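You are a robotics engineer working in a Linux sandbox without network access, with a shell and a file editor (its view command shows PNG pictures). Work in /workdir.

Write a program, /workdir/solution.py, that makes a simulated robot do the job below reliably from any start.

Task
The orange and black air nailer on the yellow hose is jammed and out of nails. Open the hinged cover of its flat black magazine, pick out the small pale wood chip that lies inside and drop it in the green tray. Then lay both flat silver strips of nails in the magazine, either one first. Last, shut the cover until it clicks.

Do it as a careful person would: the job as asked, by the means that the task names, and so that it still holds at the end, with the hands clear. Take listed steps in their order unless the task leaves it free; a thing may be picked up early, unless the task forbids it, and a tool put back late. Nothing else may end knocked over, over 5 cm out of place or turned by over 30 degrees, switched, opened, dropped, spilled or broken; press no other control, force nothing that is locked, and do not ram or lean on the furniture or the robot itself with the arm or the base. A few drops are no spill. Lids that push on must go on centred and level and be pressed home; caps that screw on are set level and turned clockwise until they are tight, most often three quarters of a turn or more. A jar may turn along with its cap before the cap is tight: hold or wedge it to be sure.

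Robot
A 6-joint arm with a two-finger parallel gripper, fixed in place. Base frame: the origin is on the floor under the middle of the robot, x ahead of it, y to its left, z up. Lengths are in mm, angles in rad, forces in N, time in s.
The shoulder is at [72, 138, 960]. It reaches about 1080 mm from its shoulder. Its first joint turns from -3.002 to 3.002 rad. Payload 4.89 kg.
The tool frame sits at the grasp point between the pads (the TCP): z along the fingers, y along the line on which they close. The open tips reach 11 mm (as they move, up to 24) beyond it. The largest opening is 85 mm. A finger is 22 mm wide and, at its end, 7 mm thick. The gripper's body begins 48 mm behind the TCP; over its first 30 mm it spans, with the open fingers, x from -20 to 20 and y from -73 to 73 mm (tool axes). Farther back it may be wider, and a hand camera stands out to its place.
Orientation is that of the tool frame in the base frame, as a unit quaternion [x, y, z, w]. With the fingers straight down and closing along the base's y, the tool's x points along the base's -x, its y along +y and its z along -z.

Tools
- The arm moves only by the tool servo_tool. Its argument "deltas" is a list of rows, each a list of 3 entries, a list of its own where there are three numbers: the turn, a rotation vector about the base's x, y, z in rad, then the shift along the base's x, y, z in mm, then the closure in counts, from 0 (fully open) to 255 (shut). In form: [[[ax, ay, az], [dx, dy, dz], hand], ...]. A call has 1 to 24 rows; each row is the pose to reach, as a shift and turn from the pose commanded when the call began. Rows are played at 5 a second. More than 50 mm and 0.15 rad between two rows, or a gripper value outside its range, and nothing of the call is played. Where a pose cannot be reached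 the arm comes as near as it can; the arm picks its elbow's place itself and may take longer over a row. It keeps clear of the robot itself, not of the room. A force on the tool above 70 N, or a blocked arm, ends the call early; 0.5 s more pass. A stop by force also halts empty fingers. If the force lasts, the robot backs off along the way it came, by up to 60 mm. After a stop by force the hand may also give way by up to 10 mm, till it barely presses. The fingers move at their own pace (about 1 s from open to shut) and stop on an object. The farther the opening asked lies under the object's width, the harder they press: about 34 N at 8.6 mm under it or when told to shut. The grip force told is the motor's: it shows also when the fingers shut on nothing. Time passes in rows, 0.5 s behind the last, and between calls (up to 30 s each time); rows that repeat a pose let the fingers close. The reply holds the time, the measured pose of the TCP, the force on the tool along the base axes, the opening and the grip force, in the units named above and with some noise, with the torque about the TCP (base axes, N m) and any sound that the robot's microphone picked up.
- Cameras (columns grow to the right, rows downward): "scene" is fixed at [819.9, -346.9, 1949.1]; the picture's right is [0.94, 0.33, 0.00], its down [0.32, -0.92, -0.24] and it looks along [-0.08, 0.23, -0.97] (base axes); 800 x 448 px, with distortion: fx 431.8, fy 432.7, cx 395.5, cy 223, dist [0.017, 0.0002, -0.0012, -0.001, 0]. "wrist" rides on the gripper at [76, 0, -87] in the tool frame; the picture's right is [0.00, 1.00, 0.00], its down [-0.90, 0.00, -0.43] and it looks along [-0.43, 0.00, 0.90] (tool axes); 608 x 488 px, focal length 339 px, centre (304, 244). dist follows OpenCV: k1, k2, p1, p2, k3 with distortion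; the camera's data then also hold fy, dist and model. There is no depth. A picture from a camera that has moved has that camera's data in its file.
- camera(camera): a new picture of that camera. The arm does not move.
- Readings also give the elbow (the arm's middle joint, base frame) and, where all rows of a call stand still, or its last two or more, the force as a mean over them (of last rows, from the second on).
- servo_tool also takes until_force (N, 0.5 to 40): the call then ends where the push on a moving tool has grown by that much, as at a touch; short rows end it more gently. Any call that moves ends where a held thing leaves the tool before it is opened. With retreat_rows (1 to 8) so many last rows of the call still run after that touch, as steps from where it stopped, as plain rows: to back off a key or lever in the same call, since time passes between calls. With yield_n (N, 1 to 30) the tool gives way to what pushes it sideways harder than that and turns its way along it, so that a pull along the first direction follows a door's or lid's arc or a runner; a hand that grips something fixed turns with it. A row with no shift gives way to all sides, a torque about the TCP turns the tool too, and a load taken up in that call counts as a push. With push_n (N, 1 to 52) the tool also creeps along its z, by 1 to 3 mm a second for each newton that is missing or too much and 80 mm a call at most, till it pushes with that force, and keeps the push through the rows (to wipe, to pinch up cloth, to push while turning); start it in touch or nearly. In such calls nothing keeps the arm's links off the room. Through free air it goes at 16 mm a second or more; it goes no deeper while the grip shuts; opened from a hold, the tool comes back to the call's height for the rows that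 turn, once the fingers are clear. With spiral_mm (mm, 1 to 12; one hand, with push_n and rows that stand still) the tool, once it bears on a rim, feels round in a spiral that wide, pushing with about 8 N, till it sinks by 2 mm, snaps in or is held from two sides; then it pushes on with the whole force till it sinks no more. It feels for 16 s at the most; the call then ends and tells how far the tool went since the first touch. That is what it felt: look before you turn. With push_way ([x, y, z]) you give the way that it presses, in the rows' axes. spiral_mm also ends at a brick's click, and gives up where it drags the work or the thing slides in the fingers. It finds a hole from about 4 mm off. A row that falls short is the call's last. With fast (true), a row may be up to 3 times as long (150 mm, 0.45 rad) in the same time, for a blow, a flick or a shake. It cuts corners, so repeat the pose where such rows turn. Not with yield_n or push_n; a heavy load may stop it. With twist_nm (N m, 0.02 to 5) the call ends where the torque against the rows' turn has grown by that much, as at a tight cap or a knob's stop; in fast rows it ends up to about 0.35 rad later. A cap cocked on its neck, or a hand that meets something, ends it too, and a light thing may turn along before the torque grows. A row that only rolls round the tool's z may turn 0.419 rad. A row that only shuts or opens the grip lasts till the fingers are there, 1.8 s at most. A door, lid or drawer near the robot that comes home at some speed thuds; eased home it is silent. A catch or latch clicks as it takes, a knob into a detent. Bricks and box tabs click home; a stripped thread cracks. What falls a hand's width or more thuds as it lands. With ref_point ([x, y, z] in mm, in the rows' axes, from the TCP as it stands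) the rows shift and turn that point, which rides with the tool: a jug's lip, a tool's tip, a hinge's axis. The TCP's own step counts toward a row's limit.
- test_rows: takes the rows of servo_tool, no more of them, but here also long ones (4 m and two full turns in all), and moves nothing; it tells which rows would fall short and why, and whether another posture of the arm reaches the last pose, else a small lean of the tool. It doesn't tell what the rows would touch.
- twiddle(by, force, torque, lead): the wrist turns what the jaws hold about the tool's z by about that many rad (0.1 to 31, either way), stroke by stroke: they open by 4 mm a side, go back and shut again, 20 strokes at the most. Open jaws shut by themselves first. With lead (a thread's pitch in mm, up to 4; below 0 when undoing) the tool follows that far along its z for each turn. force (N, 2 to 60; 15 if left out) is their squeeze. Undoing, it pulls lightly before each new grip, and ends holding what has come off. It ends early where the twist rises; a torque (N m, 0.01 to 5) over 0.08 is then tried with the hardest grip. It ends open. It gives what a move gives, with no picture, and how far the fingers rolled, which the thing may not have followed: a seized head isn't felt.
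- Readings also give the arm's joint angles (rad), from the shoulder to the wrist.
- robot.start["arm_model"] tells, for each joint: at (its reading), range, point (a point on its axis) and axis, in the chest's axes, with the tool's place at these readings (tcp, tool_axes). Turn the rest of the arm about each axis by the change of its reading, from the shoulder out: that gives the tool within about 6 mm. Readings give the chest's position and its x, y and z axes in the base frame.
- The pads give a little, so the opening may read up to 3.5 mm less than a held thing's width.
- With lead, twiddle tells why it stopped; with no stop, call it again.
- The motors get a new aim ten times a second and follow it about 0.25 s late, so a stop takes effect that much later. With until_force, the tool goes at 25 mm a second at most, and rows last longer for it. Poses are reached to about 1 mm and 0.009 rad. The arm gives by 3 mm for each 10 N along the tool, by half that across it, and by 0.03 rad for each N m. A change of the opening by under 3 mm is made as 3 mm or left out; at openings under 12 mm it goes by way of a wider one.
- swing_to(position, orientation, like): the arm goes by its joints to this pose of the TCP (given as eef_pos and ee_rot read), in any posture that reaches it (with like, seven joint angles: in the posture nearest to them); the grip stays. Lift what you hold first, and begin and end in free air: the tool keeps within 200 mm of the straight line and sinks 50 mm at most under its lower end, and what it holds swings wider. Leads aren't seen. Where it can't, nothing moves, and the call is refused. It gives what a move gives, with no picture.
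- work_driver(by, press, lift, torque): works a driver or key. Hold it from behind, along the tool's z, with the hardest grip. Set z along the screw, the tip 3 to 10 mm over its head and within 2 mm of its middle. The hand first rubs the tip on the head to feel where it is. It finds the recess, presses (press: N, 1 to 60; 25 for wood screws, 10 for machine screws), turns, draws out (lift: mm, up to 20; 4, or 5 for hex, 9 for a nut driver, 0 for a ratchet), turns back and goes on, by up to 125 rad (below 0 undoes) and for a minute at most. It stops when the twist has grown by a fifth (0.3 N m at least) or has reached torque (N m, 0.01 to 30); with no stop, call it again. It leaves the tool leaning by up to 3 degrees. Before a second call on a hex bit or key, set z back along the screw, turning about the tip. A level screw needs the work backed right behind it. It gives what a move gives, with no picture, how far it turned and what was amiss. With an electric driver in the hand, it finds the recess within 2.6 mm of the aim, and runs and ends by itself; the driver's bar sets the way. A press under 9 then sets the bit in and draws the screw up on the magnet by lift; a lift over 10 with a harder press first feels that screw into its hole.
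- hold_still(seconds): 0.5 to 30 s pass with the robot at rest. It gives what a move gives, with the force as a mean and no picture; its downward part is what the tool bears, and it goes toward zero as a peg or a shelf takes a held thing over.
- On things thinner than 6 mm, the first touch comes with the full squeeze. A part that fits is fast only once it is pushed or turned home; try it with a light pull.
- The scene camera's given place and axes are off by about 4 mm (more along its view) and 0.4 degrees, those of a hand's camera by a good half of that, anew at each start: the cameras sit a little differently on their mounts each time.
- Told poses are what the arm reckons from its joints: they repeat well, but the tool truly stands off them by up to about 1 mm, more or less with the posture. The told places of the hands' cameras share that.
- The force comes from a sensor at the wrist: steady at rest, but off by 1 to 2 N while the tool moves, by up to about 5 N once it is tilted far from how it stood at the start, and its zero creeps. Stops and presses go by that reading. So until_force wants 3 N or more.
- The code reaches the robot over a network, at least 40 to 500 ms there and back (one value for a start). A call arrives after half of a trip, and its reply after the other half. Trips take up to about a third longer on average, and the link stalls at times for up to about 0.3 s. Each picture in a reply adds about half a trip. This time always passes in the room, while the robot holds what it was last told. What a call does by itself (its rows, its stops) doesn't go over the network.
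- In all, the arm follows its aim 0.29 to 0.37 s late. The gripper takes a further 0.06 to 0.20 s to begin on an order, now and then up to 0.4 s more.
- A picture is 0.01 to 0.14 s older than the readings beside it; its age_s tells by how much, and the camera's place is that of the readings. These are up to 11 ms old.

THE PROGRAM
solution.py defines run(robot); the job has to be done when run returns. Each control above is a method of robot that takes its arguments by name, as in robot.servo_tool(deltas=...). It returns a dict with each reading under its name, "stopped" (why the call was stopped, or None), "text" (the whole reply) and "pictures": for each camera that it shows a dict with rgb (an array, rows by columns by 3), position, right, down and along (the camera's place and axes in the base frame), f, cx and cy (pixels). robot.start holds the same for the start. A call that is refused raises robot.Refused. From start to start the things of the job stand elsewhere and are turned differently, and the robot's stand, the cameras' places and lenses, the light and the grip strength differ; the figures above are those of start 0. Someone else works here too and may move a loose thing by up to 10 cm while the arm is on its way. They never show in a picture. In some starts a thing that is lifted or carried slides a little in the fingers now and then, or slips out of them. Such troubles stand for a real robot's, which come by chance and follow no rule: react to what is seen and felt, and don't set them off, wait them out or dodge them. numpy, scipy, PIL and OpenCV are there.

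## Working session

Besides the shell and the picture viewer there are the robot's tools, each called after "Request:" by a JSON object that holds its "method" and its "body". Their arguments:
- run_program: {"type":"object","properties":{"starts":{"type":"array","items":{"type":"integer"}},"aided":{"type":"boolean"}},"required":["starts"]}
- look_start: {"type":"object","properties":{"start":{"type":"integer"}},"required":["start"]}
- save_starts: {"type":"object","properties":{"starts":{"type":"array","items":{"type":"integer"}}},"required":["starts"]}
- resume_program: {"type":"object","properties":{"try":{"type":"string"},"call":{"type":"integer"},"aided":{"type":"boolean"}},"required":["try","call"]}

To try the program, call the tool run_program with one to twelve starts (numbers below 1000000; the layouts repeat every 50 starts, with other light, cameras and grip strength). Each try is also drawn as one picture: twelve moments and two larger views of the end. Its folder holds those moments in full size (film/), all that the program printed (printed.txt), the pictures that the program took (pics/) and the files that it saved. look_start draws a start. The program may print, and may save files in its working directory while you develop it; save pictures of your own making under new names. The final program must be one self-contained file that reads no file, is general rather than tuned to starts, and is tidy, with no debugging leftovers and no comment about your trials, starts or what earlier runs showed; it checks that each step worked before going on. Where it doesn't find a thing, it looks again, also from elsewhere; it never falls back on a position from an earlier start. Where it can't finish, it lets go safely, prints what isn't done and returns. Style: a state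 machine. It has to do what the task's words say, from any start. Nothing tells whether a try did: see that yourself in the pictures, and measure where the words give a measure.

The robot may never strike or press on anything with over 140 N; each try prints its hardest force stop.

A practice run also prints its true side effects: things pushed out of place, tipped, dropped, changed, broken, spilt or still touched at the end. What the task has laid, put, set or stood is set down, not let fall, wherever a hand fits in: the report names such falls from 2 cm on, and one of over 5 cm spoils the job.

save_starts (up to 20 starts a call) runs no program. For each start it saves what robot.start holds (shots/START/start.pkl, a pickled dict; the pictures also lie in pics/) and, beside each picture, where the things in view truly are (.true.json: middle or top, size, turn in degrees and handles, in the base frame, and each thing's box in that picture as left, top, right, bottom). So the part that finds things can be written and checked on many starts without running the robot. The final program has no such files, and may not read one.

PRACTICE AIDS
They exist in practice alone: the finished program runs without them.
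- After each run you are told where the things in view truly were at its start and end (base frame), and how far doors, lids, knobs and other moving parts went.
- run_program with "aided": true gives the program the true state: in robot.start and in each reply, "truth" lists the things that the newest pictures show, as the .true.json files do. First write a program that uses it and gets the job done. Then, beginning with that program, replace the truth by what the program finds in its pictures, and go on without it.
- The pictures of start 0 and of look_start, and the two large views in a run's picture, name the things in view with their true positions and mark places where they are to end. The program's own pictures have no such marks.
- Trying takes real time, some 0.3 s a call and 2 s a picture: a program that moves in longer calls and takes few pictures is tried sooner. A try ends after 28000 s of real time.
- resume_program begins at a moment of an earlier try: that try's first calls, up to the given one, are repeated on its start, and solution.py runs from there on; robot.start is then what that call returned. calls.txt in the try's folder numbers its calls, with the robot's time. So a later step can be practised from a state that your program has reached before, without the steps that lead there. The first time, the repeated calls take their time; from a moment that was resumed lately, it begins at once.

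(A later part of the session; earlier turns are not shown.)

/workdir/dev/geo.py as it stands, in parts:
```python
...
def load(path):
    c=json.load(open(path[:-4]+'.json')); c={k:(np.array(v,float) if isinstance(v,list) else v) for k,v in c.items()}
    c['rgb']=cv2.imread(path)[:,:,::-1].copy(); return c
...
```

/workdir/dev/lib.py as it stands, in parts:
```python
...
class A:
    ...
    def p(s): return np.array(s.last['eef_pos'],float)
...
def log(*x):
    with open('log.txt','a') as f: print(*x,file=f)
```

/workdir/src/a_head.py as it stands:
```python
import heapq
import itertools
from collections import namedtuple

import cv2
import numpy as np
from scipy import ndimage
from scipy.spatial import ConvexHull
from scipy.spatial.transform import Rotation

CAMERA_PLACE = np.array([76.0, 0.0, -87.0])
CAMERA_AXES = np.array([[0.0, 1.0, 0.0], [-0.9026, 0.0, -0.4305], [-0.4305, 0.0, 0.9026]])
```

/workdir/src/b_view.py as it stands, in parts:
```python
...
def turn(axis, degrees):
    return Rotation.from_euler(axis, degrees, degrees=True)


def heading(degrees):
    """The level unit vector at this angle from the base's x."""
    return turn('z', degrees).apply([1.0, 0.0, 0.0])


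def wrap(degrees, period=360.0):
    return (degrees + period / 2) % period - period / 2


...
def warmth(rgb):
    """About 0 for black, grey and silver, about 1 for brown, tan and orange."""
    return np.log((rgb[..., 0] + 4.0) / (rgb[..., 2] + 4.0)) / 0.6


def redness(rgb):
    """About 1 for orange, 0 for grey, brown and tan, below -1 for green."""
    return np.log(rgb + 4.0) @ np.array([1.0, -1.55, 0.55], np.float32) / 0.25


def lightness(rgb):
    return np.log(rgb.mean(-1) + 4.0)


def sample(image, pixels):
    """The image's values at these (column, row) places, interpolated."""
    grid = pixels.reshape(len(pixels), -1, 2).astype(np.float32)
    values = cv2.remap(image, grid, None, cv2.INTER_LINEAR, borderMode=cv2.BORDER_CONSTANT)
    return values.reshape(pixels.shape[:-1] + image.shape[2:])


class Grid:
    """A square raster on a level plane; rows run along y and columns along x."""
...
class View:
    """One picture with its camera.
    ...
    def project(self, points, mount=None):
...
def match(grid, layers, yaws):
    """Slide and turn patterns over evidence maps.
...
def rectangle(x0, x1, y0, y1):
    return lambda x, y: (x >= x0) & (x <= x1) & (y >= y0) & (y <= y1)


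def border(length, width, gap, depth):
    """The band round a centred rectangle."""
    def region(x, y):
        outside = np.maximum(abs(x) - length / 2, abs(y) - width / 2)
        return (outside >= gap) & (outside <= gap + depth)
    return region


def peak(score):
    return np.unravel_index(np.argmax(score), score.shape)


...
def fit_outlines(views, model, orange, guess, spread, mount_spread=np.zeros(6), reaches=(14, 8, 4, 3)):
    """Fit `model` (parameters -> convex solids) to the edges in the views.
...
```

View /workdir/v/a.png

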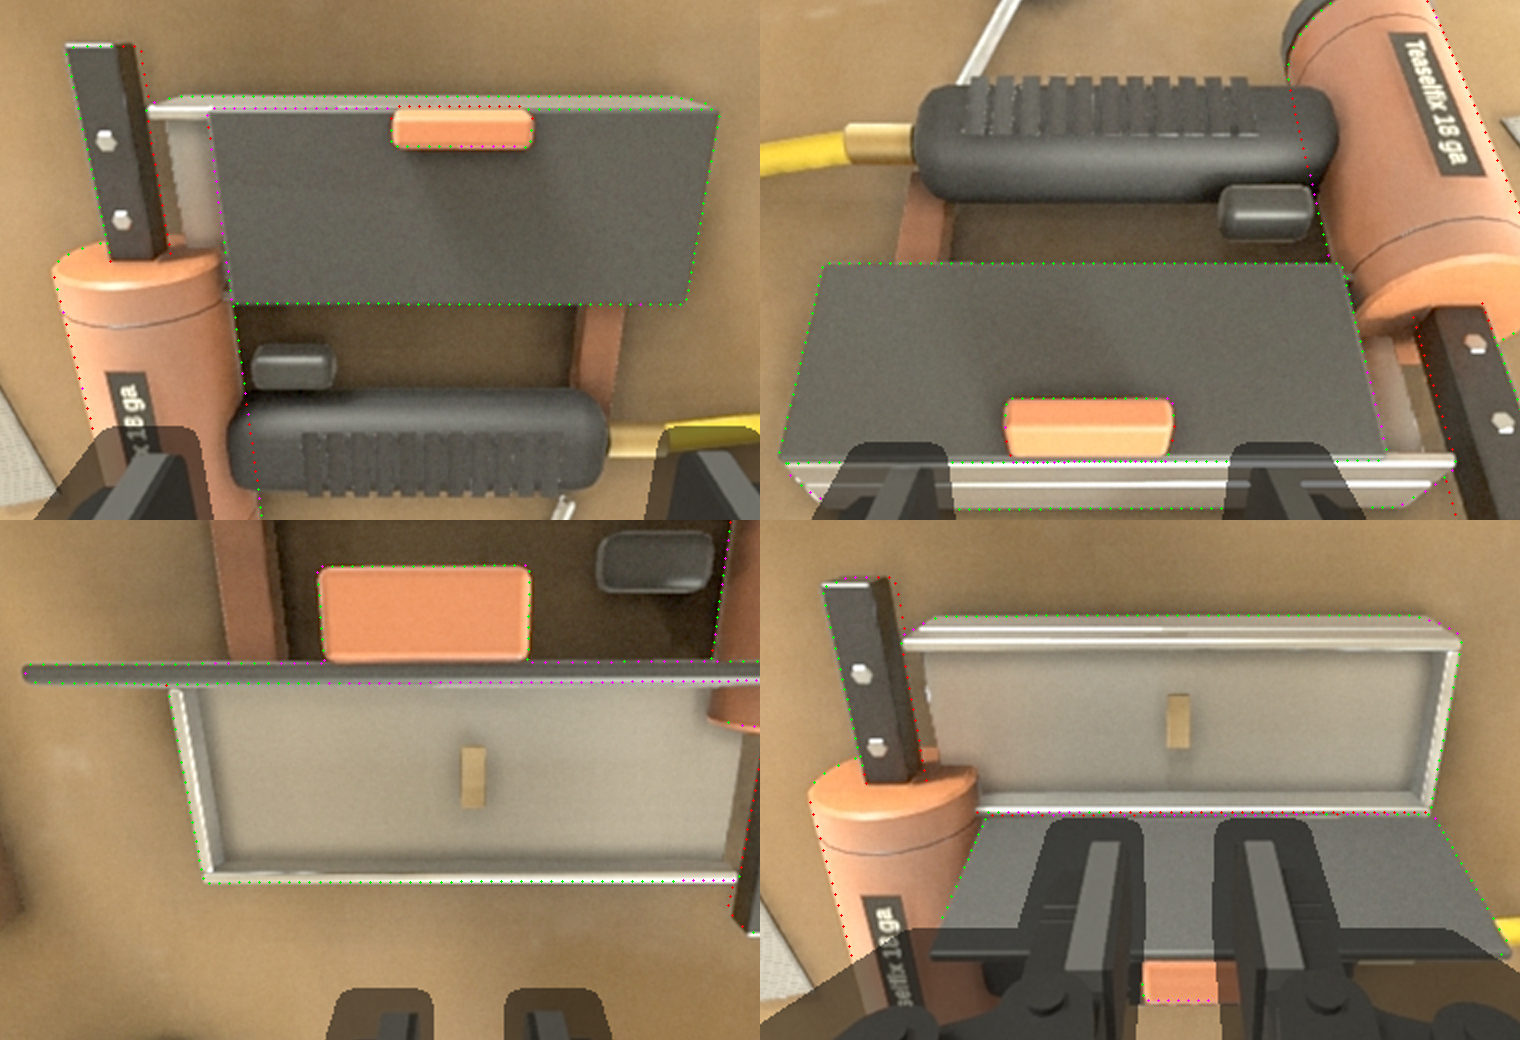

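```bash
cd /workdir; cat >> src/a_head.py <<'EOF'
# The nailer, in its own axes: the origin is the middle of the magazine's floor, x runs
# from the nose to the rear, y from the hinge to the tab, z up.
HINGE = np.array([0.0, -32.0, 18.0])
FLOOR_HEIGHT = 20.0
CHANNEL = (160.0, 54.0)
FULLY_OPEN = 95.0

STRIP = (105.0, 32.0, 1.5)
CHIP = (20.0, 8.0, 3.0)
TRAY = (200.0, 140.0, 35.0)
USUAL_BENCH_HEIGHT = 880.0

EDGE_INSET = 15.0       # how far inside the bench's edge a strip's middle is left
GRIP_OFFSET = 34.0      # from a strip's middle to where it is gripped


EOF
cat > src/c_find.py <<'EOF'
# ---------------------------------------------------------------- finding things

Thing = namedtuple('Thing', 'centre yaw')
Edge = namedtuple('Edge', 'point yaw')      # yaw: the direction that leads onto the bench


class Nailer(namedtuple('Nailer', 'x y z yaw cover')):
    """Where the nailer lies, and the angle of its cover."""

    COVER = box((-67.5, 88.5), (-31.5, 31.5), (16.0, 20.0))
    TAB = box((-10.0, 30.0), (23.0, 32.0), (19.5, 36.5))
    NOSE = box((-106.5, -92.0), (-22.0, 48.0), (2.0, 18.5))
    MAGAZINE = np.vstack([box((-88.3, 88.3), (-31.3, 31.3), (-1.0, 15.0)),
                          box((-84.0, 84.0), (-31.0, 31.0), (-20.0,))])
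    BARREL = np.array([[-99.0 + 28.5 * np.cos(a), y, 10.0 + 28.5 * np.sin(a)]
                       for y in (-146.0, -19.0) for a in np.arange(20) * np.pi / 10])
    ORANGE = (False, True, False, False, True)
    FOOTPRINT = ((-130, -69, -170, -18), (-108, -90, -20, 50), (-90, 115, -122, 33))

    @property
    def bench(self):
        return self.z - FLOOR_HEIGHT

    def at(self, points):
        return turn('z', self.yaw).apply(points) + self[:3]

    def local(self, points):
        return (np.asarray(points) - self[:3]) @ turn('z', self.yaw).as_matrix()

    def on_cover(self, points, angle):
        """Where points that ride on the shut cover are once it has turned by this angle."""
        return self.at(HINGE + turn('x', angle).apply(points - HINGE))

    def solids(self):
        return [self.on_cover(self.COVER, self.cover), self.on_cover(self.TAB, self.cover),
                self.at(self.NOSE), self.at(self.MAGAZINE), self.at(self.BARREL)]

    def covers(self, points, margin=0.0):
        x, y, _ = np.moveaxis(self.local(points), -1, 0)
        return np.any([rectangle(x0 - margin, x1 + margin, y0 - margin, y1 + margin)(x, y)
                       for x0, x1, y0, y1 in self.FOOTPRINT], axis=0)

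    def in_channel(self, points, margin=0.0):
        return np.all(abs(self.local(points)[..., :2]) < np.array(CHANNEL) / 2 + margin, axis=-1)


def levelled(evidence, valid):
    """The evidence less its median, and nothing where the picture doesn't reach."""
    return np.where(valid, evidence - np.median(evidence[valid]), 0.0) if valid.any() else 0.0 * evidence


def spot_nailer(view, centre, half, yaws=range(0, 360, 8)):
    """The nailer's rough place from its orange barrel and grey parts, or None."""
    grid = Grid(np.add(centre, [0, 0, 18]), half, 4.0)
    rgb, valid = view.top(grid)
    barrel = rectangle(-123, -75, -142, -24)
    magazine, handle = rectangle(-60, 84, -27, 27), rectangle(-60, 65, -112, -88)

    def bare(x, y):
        return (rectangle(-160, -137, -150, 40)(x, y) | rectangle(-80, 120, 44, 70)(x, y)
                | rectangle(100, 120, -60, 44)(x, y))

    red = np.clip(levelled(redness(rgb), valid), 0.0, 1.0)
    grey = np.clip(-levelled(warmth(rgb), valid), 0.0, 1.0)
    score, yaw = match(grid, [(red, 200, [(1.0, barrel), (-0.7, bare), (-0.4, magazine), (-0.4, handle)]),
                              (grey, 200, [(0.4, magazine), (0.2, handle), (-0.4, bare), (-0.2, barrel)])], yaws)
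    best = peak(score)
    if score[best] < 0.45:
        return None
    return Nailer(*grid.points[best][:2], centre[2], wrap(yaw[best]), 0.0)


def guess_cover_angle(view, nailer):
    """The cover's angle at which its tab falls on the most orange."""
    angles = np.arange(0.0, FULLY_OPEN + 1, 5.0)
    inside = box((-5, 3, 10, 17, 25), (25, 30), (23, 28, 33))
    pixels = view.project(np.array([nailer.on_cover(inside, angle) for angle in angles]))
    orange = (np.clip(redness(sample(view.rgb, pixels)), 0, 1) * sample(view.clear, pixels)).mean(1)
    return angles[orange.argmax()] if orange.max() > 0.4 else nailer.cover


def fit_nailer(views, guess, height_spread=0.0, mount_spread=np.zeros(6)):
    pose, mount, support = fit_outlines(views, lambda p: Nailer(*p).solids(), Nailer.ORANGE, guess,
                                        [10, 10, height_spread, 4, 10], mount_spread)
    return Nailer(*pose), mount, support


def track_nailer(view, last, height_spread=0.0):
    """The nailer's exact pose in this view, even if it was shifted since; None if not seen."""
    guesses = [last]
    spotted = spot_nailer(view, last[:3], 320, last.yaw + np.arange(-48, 49, 6))
    if spotted:
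        guesses.append(spotted._replace(cover=last.cover))
    guesses += [guess._replace(cover=guess_cover_angle(view, guess)) for guess in guesses]
    nailer, _, support = max((fit_nailer([view], guess, height_spread) for guess in set(guesses)),
                             key=lambda fit: fit[2])
    return nailer if support > 0.45 else None


def white_balance(views, nailer):
    """Gains that make the cover's top a neutral grey."""
    top = nailer.on_cover(box(np.arange(-40, 80, 4), np.arange(-24, 10, 4), (20,)), nailer.cover)
    grey = np.median(np.vstack([sample(view.picture['rgb'].astype(np.float32), view.project(top))
                                for view in views]), axis=0) + 2.0
    return grey.mean() / grey


def slab(size):
    return rectangle(-size[0] / 2, size[0] / 2, -size[1] / 2, size[1] / 2)


def find_tray(view, centre, half):
    """The green tray, with its centre on the bench, or None."""
    grid = Grid(np.add(centre, [0, 0, 0.7 * TRAY[2]]), half, 4.0)
    rgb, valid = view.top(grid)
    green = np.where(valid, np.clip(-2.5 * redness(rgb) - 2.0, -1, 1), 0.0)
    green = np.where(warmth(rgb) < -0.8, -1.0, green)
    score, yaw = match(grid, [(green, 150, [(1.0, slab(TRAY)), (-0.4, border(*TRAY[:2], 8, 24))])],
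                       range(0, 180, 10))
    best = peak(score * ndimage.binary_dilation(green > 0.5, iterations=10))
    inside = Grid(grid.points[best], TRAY[1] / 2, 4.0, yaw[best])
    rgb, valid = view.top(inside)
    if score[best] < 0.3 or np.mean(valid & (redness(rgb) < -0.8)) < 0.2:
        return None
    return Thing(np.append(grid.points[best][:2], centre[2]), yaw[best])


def find_chip(view, centre, half, allowed):
    """The pale chip lying at the height of `centre` where allowed(points) holds, or None."""
    grid = Grid(np.add(centre, [0, 0, CHIP[2]]), half, 1.0)
    rgb, valid = view.top(grid)
    valid &= allowed(grid.points)
    if not valid.any():
        return None
    pattern = [(1.0, slab(np.subtract(CHIP, 1.5))), (-1.0, border(*CHIP[:2], 2.5, 3))]
    tan = (warmth(rgb) > 0.3) & (abs(redness(rgb)) < 0.6) & (warmth(rgb) < 1.5)
    evidence = levelled(np.minimum(warmth(rgb), 0.8) + lightness(rgb), valid)
    score, yaw = match(grid, [(np.clip(np.where(tan, evidence, np.minimum(evidence, 0)), 0, 0.5), 20, pattern)],
                       range(0, 180, 6))
    best = peak(score * valid)
    return Thing(grid.points[best] - [0, 0, CHIP[2]], yaw[best]) if score[best] > 0.17 else None


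def strip_solid(x, y, z, yaw):
    length, width, thickness = STRIP
    return turn('z', yaw).apply(box((-length / 2, length / 2), (-width / 2, width / 2), (0, thickness))) + [x, y, z]


def fit_strip(view, guess):
    pose, _, support = fit_outlines([view], lambda p: [strip_solid(*p)], [False],
                                    [*guess.centre, guess.yaw], [8, 8, 0, 6], reaches=(10, 5, 3))
    return Thing(pose[:3], wrap(pose[3], 180)) if support > 0.55 else None


def find_strips(view, centre, half, allowed):
    """The nail strips that lie at the height of `centre` where allowed(points) holds."""
    grid = Grid(np.add(centre, [0, 0, STRIP[2]]), half, 2.5)
    rgb, valid = view.top(grid)
    permitted = valid & allowed(grid.points)
    if not permitted.any():
        return []
    lighter = lightness(rgb) - np.median(lightness(rgb)[permitted])
    silver = (np.clip((0.7 - abs(warmth(rgb))) / 0.35, 0, 1) * (redness(rgb) > -0.7)
              * np.clip((lighter + 0.35) / 0.3, 0, 1) * valid)
    pattern = [(1.0, slab(np.subtract(STRIP, 4))), (-0.8, border(*STRIP[:2], 4, 8))]
    score, yaw = match(grid, [(silver, 75, pattern)], range(0, 180, 5))
    score *= permitted
    strips = []
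    for _ in range(4):
        best = peak(score)
        if score[best] < 0.35:
            break
        strip = fit_strip(view, Thing(grid.points[best] - [0, 0, STRIP[2]], yaw[best]))
        if strip and all(np.linalg.norm(strip.centre - other.centre) > 12 for other in strips):
            strips.append(strip)
        offset = (grid.points - grid.points[best]) @ turn('z', yaw[best]).as_matrix()
        score[slab((1.5 * STRIP[0], 1.4 * STRIP[1]))(offset[..., 0], offset[..., 1])] = 0.0
    return strips


def find_bench_edge(view, inside):
    """The first long straight step in colour on the way from `inside` toward the robot, or None."""
    grid = Grid(inside, 260, 1.0)
    rgb, valid = view.top(grid)
    colour = np.log(rgb + 4.0)
    step = np.linalg.norm(np.roll(colour, 2, axis=1) - np.roll(colour, -2, axis=1), axis=-1)
    step[~ndimage.minimum_filter(valid, 7)] = np.nan
    rows = np.arange(0, len(step), 4)
    columns = np.arange(grid.middle)
    slants = np.arange(-15.0, 15.1, 0.25)
    strength = np.zeros((len(slants), len(columns)))
    for number, slant in enumerate(slants):
        shift = np.round(-np.tan(np.radians(slant)) * (rows - grid.middle)).astype(int)
        lines = step[rows[:, None], np.clip(columns + shift[:, None], 0, None)]
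        seen = np.isfinite(lines).sum(0)
        ranked = np.sort(lines, axis=0)
        strength[number] = np.where(seen > 45, ranked[(0.35 * seen).astype(int), columns], 0.0)
    strong = np.flatnonzero(strength.max(0) > max(0.1, 0.3 * strength.max()))
    if not len(strong):
        return None
    strength[:, :max(strong[-1] - 6, 0)] = 0.0
    number, column = peak(strength)
    return Edge(grid.points[grid.middle, column], slants[number])


def inset(edge, points):
    """How far the points lie inside the bench's edge."""
    return (points - edge.point) @ heading(edge.yaw)


# ---------------------------------------------------------------- sliding a strip

def strip_covers(strip, points, margin):
    offset = (points - strip.centre) @ turn('z', strip.yaw).as_matrix()
    return slab(np.add(STRIP, 2 * margin))(offset[..., 0], offset[..., 1])


def plan_slide(view, strip, others, nailer, edge):
    """A way to slide the strip to the bench's edge, end first, clear of all else.

    Returns its cost and its poses, as (centre, angle from square to the edge).
    """
    grid = Grid(strip.centre, max(300.0, inset(edge, strip.centre) + 20), 5.0, edge.yaw)
    rgb, valid = view.top(grid)
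    depth = inset(edge, grid.points)
    top = valid & (depth > 8)
    strange = ((abs(levelled(warmth(rgb), top)) > 0.55) | (abs(levelled(redness(rgb), top)) > 0.6)
               | (levelled(lightness(rgb), top) > 0.6))
    blocked = ndimage.binary_opening(strange & top & ~strip_covers(strip, grid.points, 6), np.ones((2, 2)))
    blocked |= nailer.covers(grid.points)
    for other in others:
        blocked |= strip_covers(other, grid.points, 0)

    slant = wrap(strip.yaw - edge.yaw, 180)
    first = max(1, int(np.ceil(abs(slant) / 10)))
    angles = np.linspace(0.0, slant, first + 1)
    costs = []
    for angle in angles:
        patch = Grid(np.zeros(3), 65, grid.cell, -angle).points
        shape = slab(np.add(STRIP, 6))(patch[..., 0], patch[..., 1]).astype(np.uint8)
        touching = cv2.dilate(blocked.astype(np.uint8), shape)
        room = grid.cell * (ndimage.distance_transform_edt(1 - touching) - ndimage.distance_transform_edt(touching))
        costs.append(1.0 + (np.maximum(20.0 - room, 0) / 7) ** 2 + 2.0 * ~valid + (depth < 28) * abs(angle) / 10)

    moves = [(0, dr, dc) for dr in (-1, 0, 1) for dc in (-1, 0, 1) if dr or dc] + [(-1, 0, 0), (1, 0, 0)]
    start = (first, grid.middle, grid.middle)
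    queue, before = [(0.0, 0.0, start, None)], {}
    while queue:
        _, cost, node, parent = heapq.heappop(queue)
        if node in before:
            continue
        before[node] = parent
        if node[0] == 0 and abs(depth[node[1:]] - EDGE_INSET) <= grid.cell / 2:
            break
        for move in moves:
            level, row, column = after = tuple(a + b for a, b in zip(node, move))
            if not (0 <= level <= first and 0 <= min(row, column) and max(row, column) < len(depth)):
                continue
            if after not in before and depth[row, column] >= min(EDGE_INSET - grid.cell, depth[start[1:]]):
                total = cost + costs[level][row, column] * max(np.hypot(*move[1:]), 1.0)
                heapq.heappush(queue, (total + level + depth[row, column] / grid.cell, total, after, node))
    way = []
    while node:
        way.insert(0, (grid.points[node[1:]], angles[node[0]]))
        node = before[node]
    end = way[-1][0]
    return cost, way + [(end + (EDGE_INSET - inset(edge, end)) * heading(edge.yaw), 0.0)]


EOF
cat > dev/core.py <<'EOF'
import glob,pickle,sys,json,time
exec(''.join(open(f).read() for f in sorted(glob.glob('/workdir/src/[a-c]_*.py'))))
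np.set_printoptions(precision=1,suppress=True,linewidth=220)
def gam(rgb): return (255*(np.clip(rgb,0,255)/255)**.7).astype(np.uint8)[:,:,::-1].copy()
EOF
cat > dev/test_start.py <<'EOF'
exec(open('dev/core.py').read())
for s in range(30):
    d=pickle.load(open(f'shots/{s}/start.pkl','rb'))
    t=json.load(open(f'shots/{s}/pics/000_scene.true.json'))['things']
    M=[np.array(x['top']) for x in t if x['name']=='nailer magazine'][0]; T=[np.array(x['centre']) for x in t if x['name']=='sorting tray'][0]
    v=View(d['pictures']['scene']); t0=time.time()
    n=spot_nailer(v,[700,-100,900],600); t1=time.time()
    tr=find_tray(v,[*M[:2],880],500)
    print(s,None if n is None else (np.array(n[:2])-M[:2],n.yaw),None if tr is None else (tr.centre-T)[:2],round(t1-t0,2),end=' | ' if s%2==0 else '\n')
EOF
python dev/test_start.py
cat > dev/test12.py <<'EOF'
exec(open('dev/core.py').read())
f=sorted(glob.glob('runs/012_start12/p*.pkl')); L=[pickle.load(open(x,'rb')) for x in f]
W=[85,85,85,58,58,58,0,20,20,20,20,8,8,25,46,16,16,42,42,27,27,27,27,27,36,36,36,16,16,42,42,32,32,32,32,32,36,36,36,0,0]
M=np.array([820,-98,900.])
V=[View(l['pictures']['wrist'],opening=w) for l,w in zip(L,W)]
n=spot_nailer(V[0],M,400); print(n); n=track_nailer(V[0],n,20); print(n)
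n,m,s=fit_nailer(V[:4],n,5,[2,2,2,.3,.3,.3]); print(np.array(n),m,s); g=white_balance(V[1:4],n); print(g*100)
V=[View(l['pictures']['wrist'],m,g,w) for l,w in zip(L,W)]
for i in (*range(12),20,21,22,23,25,26,32,33,34,37,38,39,40):
    t0=time.time(); k=track_nailer(V[i],n); tt=time.time()-t0
    tr={x['name']:x for x in L[i]['truth']}
    if k is None: print(i,None); continue
    n=k; print(i,np.array(k)-[*tr['nailer magazine']['top'],0,tr.get('nailer magazine cover',{'now':0})['now']],round(fit_nailer([V[i]],k)[2],2),round(tt,1),end=' ')
    if 7<=i<=11 or i in(26,38): c=find_chip(V[i],n[:3],90,lambda p:n.in_channel(p,-1)); print(c and (c.centre-M,c.yaw),end='')
    print()
for i in (12,13,38,40):
    t=find_tray(V[i],[*M[:2],880],500); print('tray',t, t and find_chip(V[i],t.centre+[0,0,4],100,lambda p:np.linalg.norm((p-t.centre)[...,:2],axis=-1)<60))
for i in (14,15,16,17,27,28,29):
    t0=time.time();e=find_bench_edge(V[i],M+[-150,-170,-20]);t1=time.time()
    S=find_strips(V[i],M+[-100,-170,-20],350,lambda p:~n.covers(p)&(p[...,0]>580))
    print(i,e and (e.point-M,e.yaw),[(s.centre-M,round(s.yaw,1)) for s in S],[(np.array(x['centre'])-M,x['yaw']) for x in L[i]['truth'] if x['name']=='brad strip'],round(t1-t0,1),round(time.time()-t1,1))
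    if i==14:
        for s in S:
            t0=time.time();c,way=plan_slide(V[i],s,[o for o in S if o is not s],n,e); print(c,round(time.time()-t0,1),[(*(p-M)[:2].round().astype(int).tolist(),round(a)) for p,a in way])
EOF
python dev/test12.py 2>&1 | sed 's/np.float64//g; s/array//g'
```

```text
0 (array([-4., -2.]), np.float64(0.0)) [-3. -9.] 0.43 | 1 (array([-8.,  8.]), np.float64(0.0)) [-4.  2.] 0.42
2 (array([ 2., -2.]), np.float64(0.0)) [  1. -14.] 0.44 | 3 (array([-10.,   6.]), np.float64(0.0)) [-6.  3.] 0.44
4 (array([-6.,  8.]), np.float64(0.0)) [0. 1.] 0.43 | 5 (array([-4.,  0.]), np.float64(0.0)) [-3. -1.] 0.43
6 (array([ 2., 14.]), np.float64(0.0)) [2. 9.] 0.6 | 7 (array([-10.,   6.]), np.float64(0.0)) [-7.  1.] 0.42
8 (array([ 4., -2.]), np.float64(0.0)) [ 4. -6.] 0.5 | 9 (array([ 0., -2.]), np.float64(0.0)) [ 4. -5.] 0.43
10 (array([2., 4.]), np.float64(0.0)) [3. 1.] 0.43 | 11 (array([-6., 20.]), np.float64(0.0)) [-12.   2.] 0.43
12 (array([-12.,  18.]), np.float64(0.0)) [-7.  7.] 0.42 | 13 (array([-14.,   6.]), np.float64(0.0)) [-7.  1.] 0.44
14 (array([0., 2.]), np.float64(0.0)) [ 3. -2.] 0.43 | 15 (array([-12.,  -2.]), np.float64(0.0)) [-7. -5.] 0.45
16 (array([-8.,  0.]), np.float64(0.0)) [-9. -3.] 0.44 | 17 (array([-8.,  2.]), np.float64(0.0)) [-6. -3.] 0.45
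18 (array([ 0., 10.]), np.float64(0.0)) [ 3. -1.] 0.44 | 19 (array([ 2., 14.]), np.float64(0.0)) [10. 10.] 0.91
20 (array([ 6., 14.]), np.float64(0.0)) [5. 0.] 0.49 | 21 (array([-2.,  0.]), np.float64(0.0)) [-3. -3.] 0.45
22 (array([-6., -8.]), np.float64(0.0)) [-3. -5.] 0.44 | 23 (array([-12.,  12.]), np.float64(0.0)) [-8.  4.] 0.53
24 (array([-2.,  2.]), np.float64(0.0)) [-3. -2.] 0.45 | 25 (array([-8.,  4.]), np.float64(0.0)) [-1.  2.] 0.45
26 (array([6., 2.]), np.float64(0.0)) [ 6. -6.] 0.45 | 27 (array([-2., 16.]), np.float64(0.0)) [1. 5.] 0.47
28 (array([0., 4.]), np.float64(0.0)) [ 2. -4.] 0.56 | 29 (array([ 0., 18.]), np.float64(0.0)) [6. 4.] 0.44
Nailer(x=(812.0), y=(-98.0), z=(900.0), yaw=(0.0), cover=0.0)
Nailer(x=(817.4189658249793), y=(-98.42477707245477), z=(899.3833239492429), yaw=(-0.03820811573550347), cover=(-1.4724402617772117))
[820.2 -97.2 901.3   0.2  -0.4] [ 0.4 -0.5 -0.2  0.6 -0.1  0.5] 0.6950043821209465
[ 91.8  96.8 114. ]
0 [-0.1  0.5  1.3  0.3 -1.3] 0.82 0.2 
1 [0.1 0.9 1.3 0.4 0.6] 0.68 0.2 
2 [ 0.3  0.9  1.3  0.2 -0.6] 0.77 0.2 
3 [ 0.2  0.7  1.3  0.  -0.2] 0.6 0.2 
4 [-0.5  2.9  1.3  0.5 -0.9] 0.73 0.2 
5 [-0.4  0.8  1.3  0.8 -0.1] 0.57 0.2 
6 [-0.8  2.6  1.3  0.9  0.4] 0.63 0.3 
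7 [-0.5  0.7  1.3  0.5  0.2] 0.65 0.2 (([-0.5,  0.7,  1.3]), (90.0))
8 [-0.2  1.2  1.3  0.5  0.1] 0.67 0.2 (([-0.2,  1.2,  1.3]), (84.0))
9 [0.5 1.  1.3 1.  0.5] 0.54 0.2 (([0.5, 1. , 1.3]), (90.0))
10 [ 0.6  0.9  1.3  0.8 -2.1] 0.69 0.2 (([0.6, 0.9, 1.3]), (90.0))
11 [ 0.8  1.1  1.3  0.9 -2.2] 0.7 0.2 (([-68.2,   6.1,   1.3]), (120.0))
20 [ 0.5  2.2  1.3  0.9 -5.2] 0.54 0.1 
21 [-1.   2.7  1.3  0.4  0.5] 0.49 0.2 
22 [-0.8  3.   1.3  0.5  0.7] 0.46 0.2 
23 None
25 [-0.6  3.   1.3  0.8  3.8] 0.59 0.2 
26 [-0.   1.6  1.3  0.7  0.1] 0.79 0.2 None
32 [ 0.4  2.9  1.3  1.1 -8.3] 0.56 0.2 
33 [-0.6  2.9  1.3  0.6  0.4] 0.46 0.2 
34 [-1.   2.8  1.3  0.5  0.3] 0.44 0.2 
37 [-0.8  3.2  1.3  0.9  4.2] 0.62 0.2 
38 [-0.2  2.1  1.3  0.8  0.1] 0.85 0.3 None
39 [-1.7  0.9  1.3  0.5 -0.7] 0.59 0.2 
40 [-0.5  1.   1.3  0.2  2.1] 0.74 0.2 
tray Thing(centre=([992., 126., 880.]), yaw=(30.0)) None
tray Thing(centre=([992., 126., 880.]), yaw=(30.0)) Thing(centre=([976., 123., 884.]), yaw=(36.0))
tray Thing(centre=([960.,  74., 880.]), yaw=(120.0)) Thing(centre=([909.,  50., 884.]), yaw=(114.0))
tray Thing(centre=([972., 118., 880.]), yaw=(30.0)) Thing(centre=([972., 125., 884.]), yaw=(42.0))
14 (([-238., -170.,  -20.]), (0.5)) [(([-136.8, -290.1,  -20. ]), (-3.3)), (([-198.9,  -96.3,  -20. ]), (-76.7))] [(([-198.,  -95.,  -19.]), 13.0), (([-138., -289.,  -19.]), 87.0)] 0.1 0.2
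18.0 0.0 [(-137, -290, -4), (-142, -290, -4), (-147, -290, -4), (-152, -290, -4), (-157, -290, -4), (-162, -290, -4), (-167, -290, -4), (-172, -290, -4), (-177, -290, -4), (-182, -291, -4), (-187, -291, -4), (-192, -291, -4), (-192, -291, 0), (-197, -291, 0), (-202, -291, 0), (-207, -291, 0), (-212, -291, 0), (-217, -291, 0), (-222, -291, 0), (-222, -291, 0)]
13.0 0.0 [(-199, -96, -77), (-199, -96, -68), (-199, -96, -58), (-199, -96, -48), (-204, -96, -48), (-204, -96, -39), (-204, -96, -29), (-204, -96, -19), (-204, -96, -10), (-204, -96, 0), (-209, -96, 0), (-214, -96, 0), (-219, -96, 0), (-224, -96, 0), (-224, -96, 0)]
15 (([-238., -170.,  -20.]), (0.75)) [(([-197.9,  -95. ,  -20. ]), (-76.6))] [(([-198.,  -95.,  -19.]), 13.0), (([-138., -289.,  -19.]), 87.0)] 0.1 0.2
16 (([-152., -170.,  -20.]), (-15.0)) [(([-197.4,  -94.9,  -20. ]), (-76.6))] [(([-198.,  -95.,  -19.]), 13.0), (([-138., -289.,  -19.]), 87.0)] 0.1 0.2
17 (([-237., -170.,  -20.]), (0.25)) [(([-216.5,  -95.4,  -20. ]), (-58.3)), (([-133.7, -291. ,  -20. ]), (-2.2))] [(([-217.,  -97.,  -19.]), 31.0), (([-138., -289.,  -19.]), 87.0)] 0.1 0.2
27 (([-240., -170.,  -20.]), (0.5)) [(([-138. , -288.7,  -20. ]), (-2.5))] [(([-216.,  -97.,  -19.]), 30.0), (([-138., -289.,  -19.]), 87.0)] 0.1 0.2
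28 None [(([-137.8, -288. ,  -20. ]), (-2.6)), (([ -57.8, -446.7,  -20. ]), (-0.0))] [(([-216.,  -97.,  -19.]), 30.0), (([-138., -289.,  -19.]), 87.0)] 0.1 0.2
29 (([-238., -170.,  -20.]), (0.25)) [(([-223.1, -287.8,  -20. ]), (0.7))] [(([-216.,  -97.,  -19.]), 30.0), (([-224., -289.,  -19.]), 90.0)] 0.1 0.2
```

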